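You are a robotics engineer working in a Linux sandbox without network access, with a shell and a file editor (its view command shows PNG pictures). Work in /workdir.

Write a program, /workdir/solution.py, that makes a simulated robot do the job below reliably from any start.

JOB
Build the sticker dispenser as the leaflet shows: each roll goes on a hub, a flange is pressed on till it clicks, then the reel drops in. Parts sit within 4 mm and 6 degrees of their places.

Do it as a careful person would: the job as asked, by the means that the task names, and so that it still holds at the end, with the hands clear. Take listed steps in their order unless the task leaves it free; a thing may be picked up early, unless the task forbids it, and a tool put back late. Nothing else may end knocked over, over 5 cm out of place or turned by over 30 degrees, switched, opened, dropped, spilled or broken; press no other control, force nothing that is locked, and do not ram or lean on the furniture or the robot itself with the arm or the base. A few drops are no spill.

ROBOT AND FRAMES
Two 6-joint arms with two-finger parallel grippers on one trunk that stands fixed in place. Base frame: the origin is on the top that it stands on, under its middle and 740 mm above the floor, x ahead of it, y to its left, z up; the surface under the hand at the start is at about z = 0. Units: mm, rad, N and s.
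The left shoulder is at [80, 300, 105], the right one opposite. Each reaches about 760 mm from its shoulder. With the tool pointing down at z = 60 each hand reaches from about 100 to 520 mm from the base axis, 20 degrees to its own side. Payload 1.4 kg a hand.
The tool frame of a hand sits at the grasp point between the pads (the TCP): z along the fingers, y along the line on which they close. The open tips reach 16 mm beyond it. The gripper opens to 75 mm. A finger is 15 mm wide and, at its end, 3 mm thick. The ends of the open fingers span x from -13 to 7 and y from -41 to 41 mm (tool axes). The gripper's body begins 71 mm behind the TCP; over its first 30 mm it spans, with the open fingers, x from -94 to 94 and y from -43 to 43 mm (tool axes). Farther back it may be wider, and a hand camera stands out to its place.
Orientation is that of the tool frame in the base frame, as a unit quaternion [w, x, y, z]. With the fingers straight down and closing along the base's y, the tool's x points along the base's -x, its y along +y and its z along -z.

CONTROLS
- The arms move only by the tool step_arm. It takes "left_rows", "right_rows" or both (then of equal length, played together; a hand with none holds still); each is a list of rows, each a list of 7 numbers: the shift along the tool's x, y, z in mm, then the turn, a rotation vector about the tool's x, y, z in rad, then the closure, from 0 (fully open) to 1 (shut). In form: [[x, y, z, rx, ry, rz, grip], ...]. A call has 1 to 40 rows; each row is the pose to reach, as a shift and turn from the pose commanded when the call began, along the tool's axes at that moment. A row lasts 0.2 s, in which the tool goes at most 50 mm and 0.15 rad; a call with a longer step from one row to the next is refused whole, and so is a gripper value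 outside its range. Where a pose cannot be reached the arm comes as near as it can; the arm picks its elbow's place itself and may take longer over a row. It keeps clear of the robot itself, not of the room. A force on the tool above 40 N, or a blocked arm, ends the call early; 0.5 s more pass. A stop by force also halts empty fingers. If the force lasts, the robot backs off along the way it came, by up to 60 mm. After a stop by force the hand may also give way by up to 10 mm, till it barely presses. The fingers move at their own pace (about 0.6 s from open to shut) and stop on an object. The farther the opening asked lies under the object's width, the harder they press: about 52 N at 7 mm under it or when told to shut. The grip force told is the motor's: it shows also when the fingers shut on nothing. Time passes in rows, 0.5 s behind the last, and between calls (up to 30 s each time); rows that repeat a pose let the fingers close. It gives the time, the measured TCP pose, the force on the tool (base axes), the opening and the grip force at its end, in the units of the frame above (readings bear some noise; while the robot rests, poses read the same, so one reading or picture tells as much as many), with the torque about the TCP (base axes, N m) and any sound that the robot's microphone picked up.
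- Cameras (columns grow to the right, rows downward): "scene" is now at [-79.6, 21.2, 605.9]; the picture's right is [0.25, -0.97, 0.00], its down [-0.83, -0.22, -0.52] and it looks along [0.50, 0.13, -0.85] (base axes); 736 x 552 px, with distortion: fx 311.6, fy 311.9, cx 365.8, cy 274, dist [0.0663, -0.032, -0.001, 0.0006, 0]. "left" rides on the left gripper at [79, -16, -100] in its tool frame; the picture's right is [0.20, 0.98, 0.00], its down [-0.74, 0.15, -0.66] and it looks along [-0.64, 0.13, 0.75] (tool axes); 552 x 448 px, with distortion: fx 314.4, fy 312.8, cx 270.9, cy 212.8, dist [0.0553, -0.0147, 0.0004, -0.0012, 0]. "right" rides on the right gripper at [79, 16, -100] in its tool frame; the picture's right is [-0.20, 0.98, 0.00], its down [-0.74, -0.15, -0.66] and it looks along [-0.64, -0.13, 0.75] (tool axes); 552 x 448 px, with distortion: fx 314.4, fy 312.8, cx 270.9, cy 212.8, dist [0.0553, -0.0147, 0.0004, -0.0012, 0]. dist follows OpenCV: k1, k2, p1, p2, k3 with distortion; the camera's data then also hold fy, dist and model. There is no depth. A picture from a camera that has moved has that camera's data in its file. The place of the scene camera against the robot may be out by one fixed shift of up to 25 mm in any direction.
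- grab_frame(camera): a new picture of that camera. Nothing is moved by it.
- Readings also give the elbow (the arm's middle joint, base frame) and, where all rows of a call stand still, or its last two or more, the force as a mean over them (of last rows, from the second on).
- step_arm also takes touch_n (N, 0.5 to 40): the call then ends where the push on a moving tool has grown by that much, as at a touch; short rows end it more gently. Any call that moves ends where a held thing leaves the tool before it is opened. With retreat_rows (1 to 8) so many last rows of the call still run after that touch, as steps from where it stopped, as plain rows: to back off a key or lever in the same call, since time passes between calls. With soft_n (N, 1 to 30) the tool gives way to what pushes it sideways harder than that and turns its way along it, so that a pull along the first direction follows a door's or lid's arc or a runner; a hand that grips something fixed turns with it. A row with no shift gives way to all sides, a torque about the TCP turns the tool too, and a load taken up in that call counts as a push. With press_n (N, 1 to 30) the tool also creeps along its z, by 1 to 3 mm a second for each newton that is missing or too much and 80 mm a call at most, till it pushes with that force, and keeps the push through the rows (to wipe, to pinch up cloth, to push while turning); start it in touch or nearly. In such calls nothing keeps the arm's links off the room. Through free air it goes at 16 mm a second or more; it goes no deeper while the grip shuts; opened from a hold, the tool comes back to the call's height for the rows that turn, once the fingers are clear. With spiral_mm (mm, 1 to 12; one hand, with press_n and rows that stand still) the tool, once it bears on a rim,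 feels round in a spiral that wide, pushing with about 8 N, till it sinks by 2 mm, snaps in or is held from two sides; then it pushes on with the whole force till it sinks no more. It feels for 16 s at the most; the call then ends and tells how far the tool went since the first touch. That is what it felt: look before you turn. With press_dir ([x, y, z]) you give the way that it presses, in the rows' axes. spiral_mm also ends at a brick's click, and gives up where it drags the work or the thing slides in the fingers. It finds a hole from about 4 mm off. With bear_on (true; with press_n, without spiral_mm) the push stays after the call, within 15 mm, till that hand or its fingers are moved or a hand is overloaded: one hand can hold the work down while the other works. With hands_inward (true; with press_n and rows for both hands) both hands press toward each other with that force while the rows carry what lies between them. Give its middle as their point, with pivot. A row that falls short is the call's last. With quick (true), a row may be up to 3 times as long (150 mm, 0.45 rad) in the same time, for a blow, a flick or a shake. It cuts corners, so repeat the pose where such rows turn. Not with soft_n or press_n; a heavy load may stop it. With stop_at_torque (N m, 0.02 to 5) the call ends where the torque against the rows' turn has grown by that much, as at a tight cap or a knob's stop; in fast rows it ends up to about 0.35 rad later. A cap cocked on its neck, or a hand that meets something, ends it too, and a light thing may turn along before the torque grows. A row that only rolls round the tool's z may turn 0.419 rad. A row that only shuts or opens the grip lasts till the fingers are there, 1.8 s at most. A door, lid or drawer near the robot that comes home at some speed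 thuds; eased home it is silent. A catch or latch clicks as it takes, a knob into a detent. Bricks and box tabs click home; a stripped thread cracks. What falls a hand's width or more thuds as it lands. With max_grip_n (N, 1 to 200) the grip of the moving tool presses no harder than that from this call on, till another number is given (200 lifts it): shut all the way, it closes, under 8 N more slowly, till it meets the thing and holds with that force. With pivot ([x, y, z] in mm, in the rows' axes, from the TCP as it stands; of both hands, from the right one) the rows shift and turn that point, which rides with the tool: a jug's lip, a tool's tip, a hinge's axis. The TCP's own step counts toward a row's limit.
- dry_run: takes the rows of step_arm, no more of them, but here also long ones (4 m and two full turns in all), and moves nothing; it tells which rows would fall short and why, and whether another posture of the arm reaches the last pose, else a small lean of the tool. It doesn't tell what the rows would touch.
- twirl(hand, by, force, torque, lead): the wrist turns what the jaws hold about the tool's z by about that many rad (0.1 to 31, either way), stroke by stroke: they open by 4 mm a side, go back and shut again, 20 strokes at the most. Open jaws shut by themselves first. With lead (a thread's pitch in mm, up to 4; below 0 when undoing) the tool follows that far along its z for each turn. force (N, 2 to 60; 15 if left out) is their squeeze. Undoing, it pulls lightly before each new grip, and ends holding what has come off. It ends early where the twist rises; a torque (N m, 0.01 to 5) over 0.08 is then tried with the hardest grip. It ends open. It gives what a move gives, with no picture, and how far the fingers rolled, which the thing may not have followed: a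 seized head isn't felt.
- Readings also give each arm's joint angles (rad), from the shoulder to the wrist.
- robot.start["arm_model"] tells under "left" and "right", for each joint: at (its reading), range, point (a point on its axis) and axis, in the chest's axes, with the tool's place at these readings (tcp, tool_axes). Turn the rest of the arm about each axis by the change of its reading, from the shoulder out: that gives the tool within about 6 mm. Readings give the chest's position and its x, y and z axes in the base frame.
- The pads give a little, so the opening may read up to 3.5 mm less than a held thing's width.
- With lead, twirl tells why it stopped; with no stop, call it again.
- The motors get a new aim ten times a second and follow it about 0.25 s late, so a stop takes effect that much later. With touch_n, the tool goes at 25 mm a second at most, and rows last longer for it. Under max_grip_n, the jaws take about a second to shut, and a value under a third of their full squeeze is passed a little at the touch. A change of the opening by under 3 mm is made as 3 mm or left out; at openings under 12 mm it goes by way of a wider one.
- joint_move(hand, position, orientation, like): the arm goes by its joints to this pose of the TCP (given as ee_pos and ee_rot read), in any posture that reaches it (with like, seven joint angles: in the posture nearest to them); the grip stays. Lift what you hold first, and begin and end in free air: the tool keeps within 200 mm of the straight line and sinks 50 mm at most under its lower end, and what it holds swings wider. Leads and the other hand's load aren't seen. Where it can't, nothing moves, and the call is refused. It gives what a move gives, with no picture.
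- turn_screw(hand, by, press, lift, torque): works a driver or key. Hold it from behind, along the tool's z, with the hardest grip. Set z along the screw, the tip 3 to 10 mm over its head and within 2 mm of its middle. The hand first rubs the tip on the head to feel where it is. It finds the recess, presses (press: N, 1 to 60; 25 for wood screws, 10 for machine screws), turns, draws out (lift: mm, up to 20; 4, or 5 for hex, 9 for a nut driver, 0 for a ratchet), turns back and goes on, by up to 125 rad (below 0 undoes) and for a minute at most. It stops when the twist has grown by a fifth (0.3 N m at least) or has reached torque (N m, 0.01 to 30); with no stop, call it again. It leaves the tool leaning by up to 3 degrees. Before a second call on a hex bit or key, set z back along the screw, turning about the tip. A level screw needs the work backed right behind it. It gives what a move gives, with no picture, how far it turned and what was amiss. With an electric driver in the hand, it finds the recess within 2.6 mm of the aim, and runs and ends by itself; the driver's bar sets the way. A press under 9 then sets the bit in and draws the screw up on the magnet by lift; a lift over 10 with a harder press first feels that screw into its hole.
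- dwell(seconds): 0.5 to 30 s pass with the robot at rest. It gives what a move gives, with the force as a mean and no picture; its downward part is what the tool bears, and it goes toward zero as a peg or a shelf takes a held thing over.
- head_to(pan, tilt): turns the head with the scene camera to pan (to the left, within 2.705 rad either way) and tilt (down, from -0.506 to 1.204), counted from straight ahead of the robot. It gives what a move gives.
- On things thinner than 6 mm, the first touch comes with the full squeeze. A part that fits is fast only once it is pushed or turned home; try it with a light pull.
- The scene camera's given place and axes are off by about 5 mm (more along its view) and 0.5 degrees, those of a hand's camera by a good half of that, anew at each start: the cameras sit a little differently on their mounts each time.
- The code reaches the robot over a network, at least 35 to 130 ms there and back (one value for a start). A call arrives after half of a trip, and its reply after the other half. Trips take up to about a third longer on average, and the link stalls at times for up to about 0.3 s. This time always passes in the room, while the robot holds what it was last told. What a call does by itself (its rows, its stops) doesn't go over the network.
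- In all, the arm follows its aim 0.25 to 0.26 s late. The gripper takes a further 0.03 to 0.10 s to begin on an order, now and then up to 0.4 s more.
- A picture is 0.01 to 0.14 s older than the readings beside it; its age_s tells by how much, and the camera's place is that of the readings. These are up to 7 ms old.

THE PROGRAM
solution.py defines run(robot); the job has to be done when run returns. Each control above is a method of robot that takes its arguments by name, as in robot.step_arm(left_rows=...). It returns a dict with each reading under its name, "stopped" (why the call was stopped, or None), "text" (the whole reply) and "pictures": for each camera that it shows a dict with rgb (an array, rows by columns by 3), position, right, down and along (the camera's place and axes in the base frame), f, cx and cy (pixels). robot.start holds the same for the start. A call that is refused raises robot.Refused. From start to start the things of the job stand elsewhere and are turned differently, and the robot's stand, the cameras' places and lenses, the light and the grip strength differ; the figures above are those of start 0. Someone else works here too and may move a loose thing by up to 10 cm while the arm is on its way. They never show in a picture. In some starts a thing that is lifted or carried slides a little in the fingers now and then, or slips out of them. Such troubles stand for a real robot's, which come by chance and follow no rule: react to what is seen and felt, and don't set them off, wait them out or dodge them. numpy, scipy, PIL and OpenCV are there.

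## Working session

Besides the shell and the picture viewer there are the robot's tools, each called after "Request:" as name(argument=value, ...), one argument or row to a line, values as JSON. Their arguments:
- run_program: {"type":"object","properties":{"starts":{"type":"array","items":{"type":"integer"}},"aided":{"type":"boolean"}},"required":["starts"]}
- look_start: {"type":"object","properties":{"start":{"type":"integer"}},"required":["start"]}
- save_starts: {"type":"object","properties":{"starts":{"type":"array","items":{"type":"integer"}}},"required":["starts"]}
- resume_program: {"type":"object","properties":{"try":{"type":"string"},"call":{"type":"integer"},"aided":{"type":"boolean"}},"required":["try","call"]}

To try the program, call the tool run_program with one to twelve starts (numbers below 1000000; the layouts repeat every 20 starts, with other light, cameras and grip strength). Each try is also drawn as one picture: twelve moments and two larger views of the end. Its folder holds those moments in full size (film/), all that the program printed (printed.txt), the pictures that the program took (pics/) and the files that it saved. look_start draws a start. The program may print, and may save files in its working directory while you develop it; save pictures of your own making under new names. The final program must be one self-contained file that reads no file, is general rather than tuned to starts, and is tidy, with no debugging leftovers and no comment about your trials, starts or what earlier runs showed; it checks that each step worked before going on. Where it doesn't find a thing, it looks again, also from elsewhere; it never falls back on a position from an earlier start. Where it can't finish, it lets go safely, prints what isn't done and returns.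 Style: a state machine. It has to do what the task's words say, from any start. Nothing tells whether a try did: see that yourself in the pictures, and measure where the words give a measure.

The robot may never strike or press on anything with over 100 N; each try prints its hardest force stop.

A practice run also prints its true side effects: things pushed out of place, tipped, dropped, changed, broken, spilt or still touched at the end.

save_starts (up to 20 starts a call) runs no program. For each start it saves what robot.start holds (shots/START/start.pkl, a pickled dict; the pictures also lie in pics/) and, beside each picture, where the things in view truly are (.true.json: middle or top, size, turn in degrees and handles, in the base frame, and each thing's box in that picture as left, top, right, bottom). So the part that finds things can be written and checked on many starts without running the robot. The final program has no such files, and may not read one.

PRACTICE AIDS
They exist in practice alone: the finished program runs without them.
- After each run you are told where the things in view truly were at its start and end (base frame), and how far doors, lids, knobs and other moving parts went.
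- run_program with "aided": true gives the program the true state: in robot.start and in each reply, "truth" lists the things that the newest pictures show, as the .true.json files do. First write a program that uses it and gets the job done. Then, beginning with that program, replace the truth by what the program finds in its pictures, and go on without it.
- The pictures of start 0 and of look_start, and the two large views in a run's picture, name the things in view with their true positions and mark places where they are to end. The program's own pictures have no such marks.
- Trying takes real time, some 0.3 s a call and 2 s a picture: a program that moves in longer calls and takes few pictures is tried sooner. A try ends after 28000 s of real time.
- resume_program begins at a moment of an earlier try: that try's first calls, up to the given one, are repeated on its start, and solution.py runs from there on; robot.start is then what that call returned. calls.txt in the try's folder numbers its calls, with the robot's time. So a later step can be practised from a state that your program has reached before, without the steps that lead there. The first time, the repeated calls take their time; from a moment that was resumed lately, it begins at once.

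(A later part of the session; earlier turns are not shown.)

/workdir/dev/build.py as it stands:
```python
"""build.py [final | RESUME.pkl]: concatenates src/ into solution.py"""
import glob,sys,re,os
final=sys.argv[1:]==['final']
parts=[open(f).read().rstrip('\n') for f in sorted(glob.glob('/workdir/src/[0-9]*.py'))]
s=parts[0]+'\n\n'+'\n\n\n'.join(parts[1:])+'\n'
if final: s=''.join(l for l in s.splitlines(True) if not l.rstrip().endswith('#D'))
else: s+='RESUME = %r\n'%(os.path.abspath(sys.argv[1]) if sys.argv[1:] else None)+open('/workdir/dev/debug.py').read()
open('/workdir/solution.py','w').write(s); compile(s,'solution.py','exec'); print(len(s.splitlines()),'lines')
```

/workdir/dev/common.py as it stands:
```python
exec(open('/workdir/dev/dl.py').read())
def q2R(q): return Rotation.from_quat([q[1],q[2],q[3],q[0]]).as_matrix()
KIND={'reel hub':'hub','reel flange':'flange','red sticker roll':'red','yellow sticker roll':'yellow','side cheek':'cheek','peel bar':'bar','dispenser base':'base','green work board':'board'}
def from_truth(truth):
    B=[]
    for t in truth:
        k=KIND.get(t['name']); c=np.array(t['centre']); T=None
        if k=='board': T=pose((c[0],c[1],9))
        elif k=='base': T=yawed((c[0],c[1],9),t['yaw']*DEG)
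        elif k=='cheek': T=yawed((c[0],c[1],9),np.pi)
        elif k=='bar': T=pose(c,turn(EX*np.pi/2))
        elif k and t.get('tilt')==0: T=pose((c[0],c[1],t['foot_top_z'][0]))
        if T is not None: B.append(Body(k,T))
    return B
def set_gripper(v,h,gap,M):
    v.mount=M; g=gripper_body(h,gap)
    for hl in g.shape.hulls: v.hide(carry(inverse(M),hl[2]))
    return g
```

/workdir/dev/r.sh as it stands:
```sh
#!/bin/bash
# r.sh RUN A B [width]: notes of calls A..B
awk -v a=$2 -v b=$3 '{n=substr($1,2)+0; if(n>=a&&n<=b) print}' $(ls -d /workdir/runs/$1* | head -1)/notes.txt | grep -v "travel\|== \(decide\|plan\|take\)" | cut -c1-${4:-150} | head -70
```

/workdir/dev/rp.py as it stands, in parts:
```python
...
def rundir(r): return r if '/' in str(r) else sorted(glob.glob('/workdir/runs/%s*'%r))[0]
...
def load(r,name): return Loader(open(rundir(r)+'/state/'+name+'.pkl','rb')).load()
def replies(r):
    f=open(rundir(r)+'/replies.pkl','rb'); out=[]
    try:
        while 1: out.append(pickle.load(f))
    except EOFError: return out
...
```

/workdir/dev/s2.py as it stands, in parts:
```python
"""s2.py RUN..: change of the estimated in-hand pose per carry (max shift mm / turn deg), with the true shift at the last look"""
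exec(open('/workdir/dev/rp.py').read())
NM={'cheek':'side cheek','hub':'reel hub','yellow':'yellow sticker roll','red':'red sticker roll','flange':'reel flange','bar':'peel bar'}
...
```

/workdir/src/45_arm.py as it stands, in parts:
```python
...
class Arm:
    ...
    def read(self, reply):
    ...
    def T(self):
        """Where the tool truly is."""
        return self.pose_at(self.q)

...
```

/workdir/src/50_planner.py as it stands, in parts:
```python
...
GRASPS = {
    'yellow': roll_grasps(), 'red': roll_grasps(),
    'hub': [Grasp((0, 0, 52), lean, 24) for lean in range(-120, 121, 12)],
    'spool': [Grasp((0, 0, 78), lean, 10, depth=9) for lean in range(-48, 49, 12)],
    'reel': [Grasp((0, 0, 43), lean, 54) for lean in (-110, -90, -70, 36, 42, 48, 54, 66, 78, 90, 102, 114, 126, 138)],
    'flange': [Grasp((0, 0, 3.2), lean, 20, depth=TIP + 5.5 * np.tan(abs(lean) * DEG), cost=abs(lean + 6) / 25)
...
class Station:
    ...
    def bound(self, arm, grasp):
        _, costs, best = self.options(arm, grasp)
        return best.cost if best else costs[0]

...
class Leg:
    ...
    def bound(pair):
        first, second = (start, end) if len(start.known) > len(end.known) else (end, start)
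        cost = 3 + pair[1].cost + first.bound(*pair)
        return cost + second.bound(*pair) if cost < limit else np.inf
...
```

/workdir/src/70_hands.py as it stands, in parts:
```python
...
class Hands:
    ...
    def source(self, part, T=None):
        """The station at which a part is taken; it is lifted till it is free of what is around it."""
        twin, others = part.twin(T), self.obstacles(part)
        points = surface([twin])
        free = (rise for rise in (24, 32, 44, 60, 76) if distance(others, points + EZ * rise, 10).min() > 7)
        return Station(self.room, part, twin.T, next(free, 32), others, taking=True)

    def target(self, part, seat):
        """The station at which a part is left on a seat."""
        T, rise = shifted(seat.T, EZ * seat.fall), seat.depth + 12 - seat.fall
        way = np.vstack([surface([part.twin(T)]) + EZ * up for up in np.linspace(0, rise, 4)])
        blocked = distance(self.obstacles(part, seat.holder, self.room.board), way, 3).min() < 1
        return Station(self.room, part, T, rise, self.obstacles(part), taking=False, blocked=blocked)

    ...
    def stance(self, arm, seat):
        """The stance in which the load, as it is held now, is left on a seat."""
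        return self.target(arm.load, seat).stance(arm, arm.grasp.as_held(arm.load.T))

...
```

Request:
resume_program(
  try="017_start30",
  call=80,
)

```text
start 30: the program ran to its end; ended at 167 s after 18 calls; force stops 0; side effects: none; picture: runs/023_start30/film.png
truly, at the start (base frame, mm): dispenser base middle [346.0, 24.0, 52.0], turned -173.0 degrees; side cheek middle [390.0, 280.0, 49.0], turned 180.0 degrees; reel hub middle [323.0, 253.0, 53.0], turned -2.0 degrees; yellow sticker roll middle [335.0, -232.0, 30.0], turned 155.0 degrees; side cheek middle [390.0, -120.0, 49.0], turned 180.0 degrees; reel hub middle [285.0, -105.0, 55.0], turned 90.0 degrees; red sticker roll middle [390.0, 412.0, 30.0], turned 76.0 degrees; peel bar middle [204.0, 80.0, 23.0], turned -90.0 degrees; reel flange middle [209.0, 306.0, 15.0], turned -88.0 degrees; reel flange middle [117.0, -133.0, 6.0], turned 87.0 degrees; yellow t-shirt middle [279.0, -478.0, 32.0], its own corners (two of the hem, then the upper outer ends) [[275.0, -399.0, 1.0], [283.0, -471.0, 1.0], [181.0, -527.0, 1.0], [356.0, -423.0, 1.0]], the middle of its top edge [257.0, -562.0, 5.0], 20% lying open; green work board middle [305.0, 80.0, 12.0], turned -90.0 degrees; sticker dispenser leaflet middle [576.0, 92.0, 133.0], turned -90.0 degrees; duster middle [232.0, 645.0, 20.0], its own corners [[291.0, 668.0, 1.0], [351.0, 613.0, 24.0], [156.0, 598.0, 1.0], [232.0, 745.0, 1.0]], 23% lying open
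truly, at the end (base frame, mm): dispenser base middle [346.0, 24.0, 52.0], turned -173.0 degrees; side cheek middle [432.0, 35.0, 55.0], turned -173.0 degrees; reel hub middle [323.0, 253.0, 53.0], turned -2.0 degrees; yellow sticker roll middle [385.0, -293.0, 27.0], turned -119.0 degrees; side cheek middle [260.0, 12.0, 55.0], turned -173.0 degrees; reel hub middle [285.0, -105.0, 55.0], turned 90.0 degrees; red sticker roll middle [390.0, 412.0, 30.0], turned 76.0 degrees; peel bar middle [204.0, 80.0, 23.0], turned -90.0 degrees; reel flange middle [209.0, 306.0, 15.0], turned -88.0 degrees; reel flange middle [117.0, -133.0, 6.0], turned 87.0 degrees; yellow t-shirt middle [279.0, -478.0, 32.0], its own corners (two of the hem, then the upper outer ends) [[275.0, -399.0, 1.0], [283.0, -471.0, 1.0], [181.0, -527.0, 1.0], [356.0, -423.0, 1.0]], the middle of its top edge [257.0, -562.0, 5.0], 20% lying open; duster middle [232.0, 645.0, 20.0], its own corners [[291.0, 668.0, 1.0], [351.0, 613.0, 24.0], [156.0, 598.0, 1.0], [232.0, 745.0, 1.0]], 23% lying open; green work board middle [305.0, 80.0, 12.0], turned -90.0 degrees
yellow -12 52.8
0 144 52.8 [-1.2 -0.   1.  -0.1  1.6  0.1]
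end 9 166.6 33.1 [ 345.1 -282.7  142.6] stopped in row 8 (right hand): the held thing left the tool; the commanded pose  ['heard: thud']
calls 98 t 166.6 real 30/149
```

```bash
cd /workdir && cat > /tmp/t.py <<'E'
exec(open('/workdir/dev/rp.py').read())
for run in ('017_start27','017_start37'):
    f=sorted(glob.glob(rundir(run)+'/state/job_plan*'))[-1]; job=load(run,os.path.basename(f)[:-4])
    tr=[t for t in replies(run)[-3][2].get('truth',[]) or replies(run)[int(f[-8:-4])-1][2]['truth'] if t['name']=='reel flange']
    print(run,[(t['centre'],t['tilt']) for t in tr],'board',job.room.board.T[:3,3],[b.kind for b in job.room.missing])
    seat=job.seats[0]
    for p in job.parts:
        print(' flange',p.centre,p.axis*10,p.inspected)
        src=job.hands.source(p); tg=job.hands.target(p,seat)
        for arm in job.arms:
            print('  ',arm.name,'take',np.array([src.bound(arm,g) for g in GRASPS['flange']]),np.array([src.stance(arm,g).cost for g in GRASPS['flange']]),'leave',np.array([tg.stance(arm,g).cost for g in GRASPS['flange']]))
E
python3 /tmp/t.py; dev/r.sh 017_start36 118 160 140 | grep -v "look\|align" | head -24
```

```text
017_start27 [([244.0, 451.0, 15.0], 0), ([207.0, -151.0, 13.0], 15)] board [368.4 123.2   9. ] []
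 flange [ 221.6 -158.5    8.4] [ 2.1 -0.4 -9.8] True
   left take [inf inf inf inf inf] [inf inf inf inf inf] leave [2.2 3.4 inf inf 4.5]
   right take [inf inf inf inf inf] [inf inf inf inf inf] leave [2.2 2.2 3.  4.4 3.3]
 flange [549.1 303.3   4. ] [-4.1  0.4 -9.1] False
   left take [inf inf inf inf inf] [inf inf inf inf inf] leave [2.2 3.4 inf inf 4.5]
   right take [inf inf inf inf inf] [inf inf inf inf inf] leave [2.2 2.2 3.  4.4 3.3]
017_start37 [([208.0, 273.0, 13.0], 15), ([347.0, -70.0, 74.0], 90)] board [344.6  37.8   9. ] []
 flange [194.2 281.6  11.6] [ 2.4  0.2 -9.7] True
   left take [inf inf inf inf inf] [inf inf inf inf inf] leave [2.2 2.2 2.1 2.7 2.5]
   right take [inf inf inf inf inf] [inf inf inf inf inf] leave [inf inf inf inf inf]
[118 208s] take miss 36.0 [-0.   4.5  4. ] [0.5 0.  0.2]
[120 209s] take miss 22 [-0.3  0.1  2. ] [ 0.1 -0.   0.2]
[124 214s] at grasp [-0.   0.6 -1.8]
[125 215s] gap 18.6 20 56.7
[127 217s] == bring (202/315)
[129 220s] bring [0.4 0.1 0. ] [ 0. -0. -0.]
[131 223s] == insert (208/322)
[134 226s] entered 0 22.61 of 22.0 [1.9 1.8 5.9]
[139 248s] REPLY step_arm None the right tool went since the first touch: [-0.7, -1.7, 0.2]
[140 248s] entered 1 23.48 of 22.0 [-2.6 -4.1  7.3]
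[147 272s] REPLY step_arm None the right tool went since the first touch: [-0.3, -0.1, -0.1]
[148 272s] entered 2 22.51 of 22.0 [ 0.  -1.1 10.5]
[155 296s] REPLY step_arm None the right tool went since the first touch: [0.0, 0.2, 0.4]
[156 296s] entered 3 22.58 of 22.0 [ 1.4  1.  12.5]
```

```bash
cd /workdir && python3 dev/build.py && wc -l src/* && ls dev && ls runs | tail -20
```

```text
2489 lines
    12 src/00_head.py
   256 src/10_geometry.py
    63 src/20_parts.py
    58 src/25_gripper.py
   328 src/30_vision.py
    76 src/35_kinematics.py
   263 src/40_room.py
   205 src/45_arm.py
   270 src/50_planner.py
    86 src/55_seats.py
   134 src/60_eyes.py
   220 src/70_hands.py
    91 src/75_plans.py
   271 src/80_job.py
  2333 total
P.json
armfit.py
b1.py
b2.py
ba.py
ba2.py
barviews.pkl
boot.py
build.py
c.py
col.pkl
col.py
col2.py
common.py
debug.py
dl.py
e1.py
e2.py
e3.py
e4.py
e5.py
e6.py
fing.py
k1.py
k2.py
k3.py
k4.py
k5.py
kin.py
lag.py
layouts.py
mk.py
mont.py
mounts.pkl
n.sh
p1.py
poses.pkl
r.sh
rp.py
s1.py
s2.py
shapes_param.py
sub.py
t1.py
t10.py
t2.py
t3.py
t4.py
t5.py
t6.py
t7.py
t8.py
t9.py
v.py
views.pkl
x.py
xlib.py
015_start18
016_start18
017_start21
017_start24
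017_start25
017_start27
017_start28
017_start30
017_start32
017_start33
017_start34
017_start36
017_start37
017_start38
018_start30
019_start28
020_start30
021_start30
022_start34
023_start30
```

```bash
cd /workdir && cat src/00_head.py src/10_geometry.py src/20_parts.py
```

```text
"""Builds the sticker dispenser."""
from collections import Counter, defaultdict
from copy import copy
from functools import cached_property, lru_cache
from itertools import combinations, product

import cv2
import numpy as np
from scipy.linalg import block_diag
from scipy.spatial import ConvexHull
from scipy.spatial.transform import Rotation

# ---------------------------------------------------------------- poses

EX, EY, EZ = np.eye(3)
DEG = np.pi / 180


def turn(vector):
    return cv2.Rodrigues(np.asarray(vector, float))[0]


def turn_vector(R):
    return Rotation.from_matrix(R).as_rotvec()


def unit(v):
    v = np.asarray(v, float)
    return v / np.maximum(np.linalg.norm(v, axis=-1, keepdims=True), 1e-12)


def pose(p=(0, 0, 0), R=np.eye(3)):
    T = np.eye(4)
    T[:3, :3], T[:3, 3] = R, p
    return T


def yawed(p, yaw):
    return pose(p, turn(EZ * yaw))


def yaw_of(T):
    return np.arctan2(T[1, 0], T[0, 0])


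def inverse(T):
    return pose(-T[:3, :3].T @ T[:3, 3], T[:3, :3].T)


def carry(T, points):
    return np.asarray(points, float) @ T[:3, :3].T + T[:3, 3]


def shifted(T, shift):
    return pose(T[:3, 3] + shift, T[:3, :3])


def nudged(T, twist, pivot):
    """T after a shift and a turn (six numbers, outer axes) about a pivot."""
    R = turn(twist[3:])
    return pose(R @ (T[:3, 3] - pivot) + pivot + twist[:3], R @ T[:3, :3])


def twist_to(A, B, pivot):
    """The twist for which nudged(A, twist, pivot) is B."""
    D = B @ inverse(A)
    return np.r_[carry(D, pivot) - pivot, turn_vector(D[:3, :3])]


def swing(a, b):
    """The shortest rotation from direction a to direction b."""
    axis = np.cross(a, b)
    if np.linalg.norm(axis) < 1e-9:
        axis = np.cross(a, EX if abs(a[0]) < 0.9 else EY)
    return turn(unit(axis) * angle(a, b))


def angle(a, b):
    return np.arccos(np.clip(unit(a) @ unit(b), -1, 1))


def spread(mm, degrees, axes=np.eye(3)):
    """Covariance of a twist from its standard deviations along and about the given axes."""
    sd = np.r_[np.broadcast_to(mm, 3), np.broadcast_to(degrees, 3) * DEG]
    A = np.kron(np.eye(2), axes)
    return A @ np.diag(sd ** 2) @ A.T


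# ---------------------------------------------------------------- solids

GREEN, WOOD, BLUE, BLACK, WHITE, YELLOW, RED, STEEL, ANY = range(9)


class Shape:
    """A union of convex hulls and of drums about z, with the sharp edges that a camera sees."""

    def __init__(self):
        self.hulls, self.drums, self.lines, self.rings = [], [], [], []

    def hull(self, corners, colour, outline=False):
        corners = np.asarray(corners, float)
        hull = ConvexHull(corners)
        planes = np.unique(hull.equations.round(5), axis=0)
        self.hulls.append((planes, colour, corners))
        if outline:
            on = np.abs(corners @ planes[:, :3].T + planes[:, 3]) < 0.01
            for i, j in combinations(range(len(corners)), 2):
                normals = planes[on[i] & on[j], :3]
                if len(normals) > 1 and (normals @ normals.T).min() < 0.95:
                    self.lines.append((corners[i], corners[j]))
        return self

    def box(self, xs, ys, zs, colour, outline=True):
        return self.hull(list(product(xs, ys, zs)), colour, outline)

    def plate(self, profile, half, colour):
        """A wall across x whose top follows a profile of (y, z); it stands on the profile's ends."""
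        floor = profile[0][1]
        for (y0, z0), (y1, z1) in zip(profile, profile[1:]):
            if y1 - y0 > 0.01:
                side = [(y0, floor), (y0, z0), (y1, z1), (y1, floor)]
                self.hull([(x, y, z) for x in (-half, half) for y, z in side], colour)
        for a, b in zip(profile, profile[1:] + profile[:1]):
            self.lines += [((x, *a), (x, *b)) for x in (-half, half)] + [((-half, *a), (half, *a))]
        return self

    def drum(self, radius, z0, z1, colour, ends=None, rims=True):
        self.drums.append((radius, z0, z1, colour, colour if ends is None else ends))
        if rims:
            self.ring(radius, z0).ring(radius, z1)
        return self

    def ring(self, radius, z, x=0.0, y=0.0):
        self.rings.append((x, y, z, radius))
        return self

    def done(self, step=2.0):
        points, tangents = [], []
        for a, b in np.array(self.lines, float):
            length = np.linalg.norm(b - a)
            count = max(1, int((length - 1.5) / step))
            points.append(a + np.outer((np.arange(count) + 1) / (count + 1), b - a))
            tangents.append(np.tile((b - a) / length, (count, 1)))
        for x, y, z, r in self.rings:
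            a = np.linspace(0, 2 * np.pi, max(16, int(2 * np.pi * r / step)), endpoint=False)
            points.append(np.c_[x + r * np.cos(a), y + r * np.sin(a), z + 0 * a])
            tangents.append(np.c_[-np.sin(a), np.cos(a), 0 * a])
        self.points, self.tangents = np.vstack(points or [[EX]]), np.vstack(tangents or [[EY]])
        self.step = step
        faces = max([len(h[0]) for h in self.hulls], default=0)
        self.planes = np.array([np.pad(h[0], ((0, faces - len(h[0])), (0, 0)), 'edge') for h in self.hulls])
        self.colours = np.array([h[1] for h in self.hulls], int)
        corners = [h[2] for h in self.hulls] + [[(-d[0], -d[0], d[1]), (d[0], d[0], d[2])] for d in self.drums]
        self.lo, self.hi = np.vstack(corners).min(0), np.vstack(corners).max(0)
        self.middle, self.radius = (self.lo + self.hi) / 2, np.linalg.norm(self.hi - self.lo) / 2
        return self

    def edges(self, eye, longest=np.inf):
        """Points and tangents on the sharp edges and on the drums' outlines as seen from eye."""
        points, tangents = [self.points], [self.tangents]
        away, bearing = np.hypot(*eye[:2]), np.arctan2(eye[1], eye[0])
        for r, z0, z1, *_ in self.drums:
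            if away > r + 1 and 4 < z1 - z0 < longest:
                z = np.arange(z0 + 1.5, z1 - 1.4, self.step * 0.75)
                for a in bearing + np.array([-1, 1]) * np.arccos(r / away):
                    points.append(np.c_[r * np.cos(a) + 0 * z, r * np.sin(a) + 0 * z, z])
                    tangents.append(np.tile(EZ, (len(z), 1)))
        return np.vstack(points), np.vstack(tangents)

    def cast(self, eye, rays, shrink=0.0):
        """How far each unit ray from eye goes till it meets the shape, and the colour met."""
        far, colour = np.full(len(rays), np.inf), np.full(len(rays), ANY)
        to = self.middle - eye
        near = np.flatnonzero(to @ to - (rays @ to) ** 2 < self.radius ** 2)
        rays = rays[near]

        def take(t, shade):
            better = t < far[near]
            far[near[better]], colour[near[better]] = t[better], shade[better]

        if len(near) and self.hulls:
            slope = np.tensordot(rays, self.planes[..., :3], (1, 2)) + 1e-12
            t = -(self.planes[..., :3] @ eye + self.planes[..., 3] + shrink) / slope
            enter, leave = np.where(slope < 0, t, -np.inf).max(2), np.where(slope > 0, t, np.inf).min(2)
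            enter[(enter > leave) | (enter < 0)] = np.inf
            take(enter.min(1), self.colours[enter.argmin(1)])
        a, b = (rays[:, :2] ** 2).sum(1) + 1e-12, rays[:, :2] @ eye[:2]
        for r, z0, z1, side, ends in self.drums if len(near) else ():
            square = b * b - a * (eye[:2] @ eye[:2] - (r - shrink) ** 2)
            root = np.sqrt(np.maximum(square, 0))
            caps = np.sort((np.array([[z0 + shrink], [z1 - shrink]]) - eye[2]) / (rays[:, 2] + 1e-12), axis=0)
            enter, leave = np.maximum((-b - root) / a, caps[0]), np.minimum((-b + root) / a, caps[1])
            hit = (square > 0) & (enter < leave) & (enter > 0)
            take(np.where(hit, enter, np.inf), np.where(enter == caps[0], ends, side))
        return far, colour

    def distance(self, points):
        """A lower bound of each point's distance from the shape, negative inside."""
        d = np.full(len(points), np.inf)
        if self.hulls:
            d = (np.tensordot(points, self.planes[..., :3], (1, 2)) + self.planes[..., 3]).max(2).min(1)
        out = np.hypot(points[:, 0], points[:, 1])
        for r, z0, z1, *_ in self.drums:
            a, b = out - r, np.maximum(z0 - points[:, 2], points[:, 2] - z1)
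            d = np.minimum(d, np.where((a > 0) & (b > 0), np.hypot(a, b), np.maximum(a, b)))
        return d

    def lowest(self, up):
        """The least height of the shape along a unit direction."""
        level = np.hypot(up[0], up[1])
        return min([(h[2] @ up).min() for h in self.hulls]
                   + [min(z0 * up[2], z1 * up[2]) - r * level for r, z0, z1, *_ in self.drums])


class Body:
    """A shape at a pose in the room, or in the tool frame of the hand that holds it.

    cov is the covariance of its pose. A level body stands flat, a snug one sits in a holder, and
    an inspected one has been seen from near by. Its riders are seated on it and move with it.
    """

    def __init__(self, kind, T, cov=None, shape=None):
        self.kind, self.shape, self.T, self.cov = kind, shape or SHAPES[kind], T, cov
        self.held = self.level = self.snug = self.inspected = False
        self.riders = []

    @property
    def centre(self):
        return carry(self.T, self.shape.middle)

    @property
    def axis(self):
        return self.T[:3, 2]

    @property
    def group(self):
        return [self] + [body for rider in self.riders for body in rider.group]

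    def move(self, T):
        change, self.T = T @ inverse(self.T), T
        for body in self.group[1:]:
            body.T = change @ body.T

    def edges(self, eye):
        """The bar's shaft mirrors what is around it, so in a holder it is known by its collars alone."""
        return self.shape.edges(eye, 100 if self.snug else np.inf)

    def leeway(self, mm, degrees):
        """The covariance of a small move; a part that stands level stays so."""
        if self.held:
            return spread((mm, 0.1 * mm, mm), (0.15 * degrees, degrees, 0.15 * degrees))
        return spread((mm, mm, 0.05 * mm), (0.05 * degrees, 0.05 * degrees, degrees)) if self.level else spread(mm, degrees)

    def twin(self, T=None):
        """A copy, riders and all, for trying out another pose."""
        twin = Body(self.kind, self.T, self.cov, self.shape)
        twin.held, twin.level, twin.snug = self.held, self.level, self.snug
        twin.riders = [rider.twin() for rider in self.riders]
        if T is not None:
            twin.move(T)
        return twin

    def lowest(self):
        return min(body.T[2, 3] + body.shape.lowest(body.T[2, :3]) for body in self.group)


def members(bodies):
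    return [member for body in bodies for member in body.group]
# ---------------------------------------------------------------- the parts

BOARD_TOP, BOARD_HALF = 9.0, np.array([140.0, 340.0])
BLOCKS, BLOCK_TOP = [(-20, -185), (-20, 185)], 12.0
STANDS = [(85, -200), (85, 200)]
BAR_REST = (-100.5, 0, 14)
PROFILE = [(-45, 0), (-45, 46), (-39.5, 46), (-36.6, 41), (-36.6, 27.5), (-23.4, 27.5), (-23.4, 41), (-13.2, 55),
           (-4, 79), (8.5, 79), (12.4, 71), (12.4, 53.6), (23.6, 53.6), (23.6, 71), (27.5, 79), (39, 79),
           (45, 73), (45, 0)]
SLOT, SLOT_FLOOR, PLATE = 87.0, 6.0, 20.0
ROLL_SEAT, FLANGE_SEAT, HUB_LENGTH = 22.0, 66.0, 88.0


def board_shape():
    shape = Shape().box((-140, 140), (-340, 340), (-BOARD_TOP, -0.5), GREEN)
    for (x, y), (u, v) in zip(BLOCKS, STANDS):
        shape.box((x - 20, x + 20), (y - 20, y + 20), (0, BLOCK_TOP), WOOD).ring(5.5, BLOCK_TOP, x, y)
        for a, b in product((-1, 1), (-25, 25)):
            shape.box((u + a * 5.8, u + a * 14.6), (v + b - 6, v + b + 6), (0, 13.2), WOOD)
    for a, y in product((-1, 1), (-70, 70)):
        shape.box((-100.1 + a * 7.2, -100.1 + a * 15.8), (y - 4.9, y + 4.9), (0, 13.8), WOOD)
    return shape.done()


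def base_shape():
    """Along x from slot to slot, with the reels' notches towards +y."""
    shape = Shape().plate([(y, z + SLOT_FLOOR if z else PLATE) for y, z in PROFILE], 11.9, BLUE)
    shape.lines += Shape().box((-110, 110), (-60, 60), (2, PLATE), BLUE).lines
    for s in (-1, 1):
        rim = [(s * (SLOT + a * 6.55), b * 45.5, PLATE) for a, b in ((-1, -1), (1, -1), (1, 1), (-1, 1))]
        shape.lines += zip(rim, rim[1:] + rim[:1])
        shape.box((s * (SLOT + 6.5), s * 110), (-60, 60), (0, PLATE), BLUE, False)
        shape.box((-110, 110), (s * 45.5, s * 60), (0, PLATE), BLUE, False)
    shape.box((6.5 - SLOT, SLOT - 6.5), (-60, 60), (0, PLATE), BLUE, False)
    return shape.box((-110, 110), (-60, 60), (0, SLOT_FLOOR), BLUE, False).done()


def hub_shape():
    shape = Shape().drum(4.8, 0, 10, BLACK).drum(9.9, 10, 19, BLACK).drum(28.9, 19, ROLL_SEAT, BLACK)
    shape.drum(11.85, ROLL_SEAT, 63, BLACK).drum(9.5, 63, FLANGE_SEAT, BLACK, rims=False).ring(9.5, FLANGE_SEAT)
    return shape.drum(4.8, FLANGE_SEAT, HUB_LENGTH - 0.3, BLACK, rims=False).ring(4.2, HUB_LENGTH).done()


def leaflet_shape():
    """A sheet that leans back from its foot, which runs along y."""
    corners = [(x + t, y, z) for x, z in ((0, 4), (150, 261)) for y in (-210, 210) for t in (0, 3)]
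    shape = Shape().hull(corners, WHITE)
    rim = [corners[k] for k in (0, 2, 6, 4)]
    shape.lines += zip(rim, rim[1:] + rim[:1])
    return shape.done(4.0)


def roll_shape(colour):
    return Shape().drum(27, 0, 42, colour, WHITE).ring(13, 0).ring(13, 42).done()


SHAPES = {
    'board': board_shape(), 'base': base_shape(), 'cheek': Shape().plate(PROFILE, 4.85, WHITE).done(),
    'hub': hub_shape(), 'yellow': roll_shape(YELLOW), 'red': roll_shape(RED),
    'flange': Shape().drum(29, 0, 3, WHITE).drum(10, 3, 12, WHITE).ring(5.4, 0).ring(5.4, 12).done(),
    'bar': Shape().drum(5.5, -95, 95, STEEL, rims=False).drum(8, -100, -95, STEEL).drum(8, 95, 100, STEEL).done(),
    'leaflet': leaflet_shape(),
}
```

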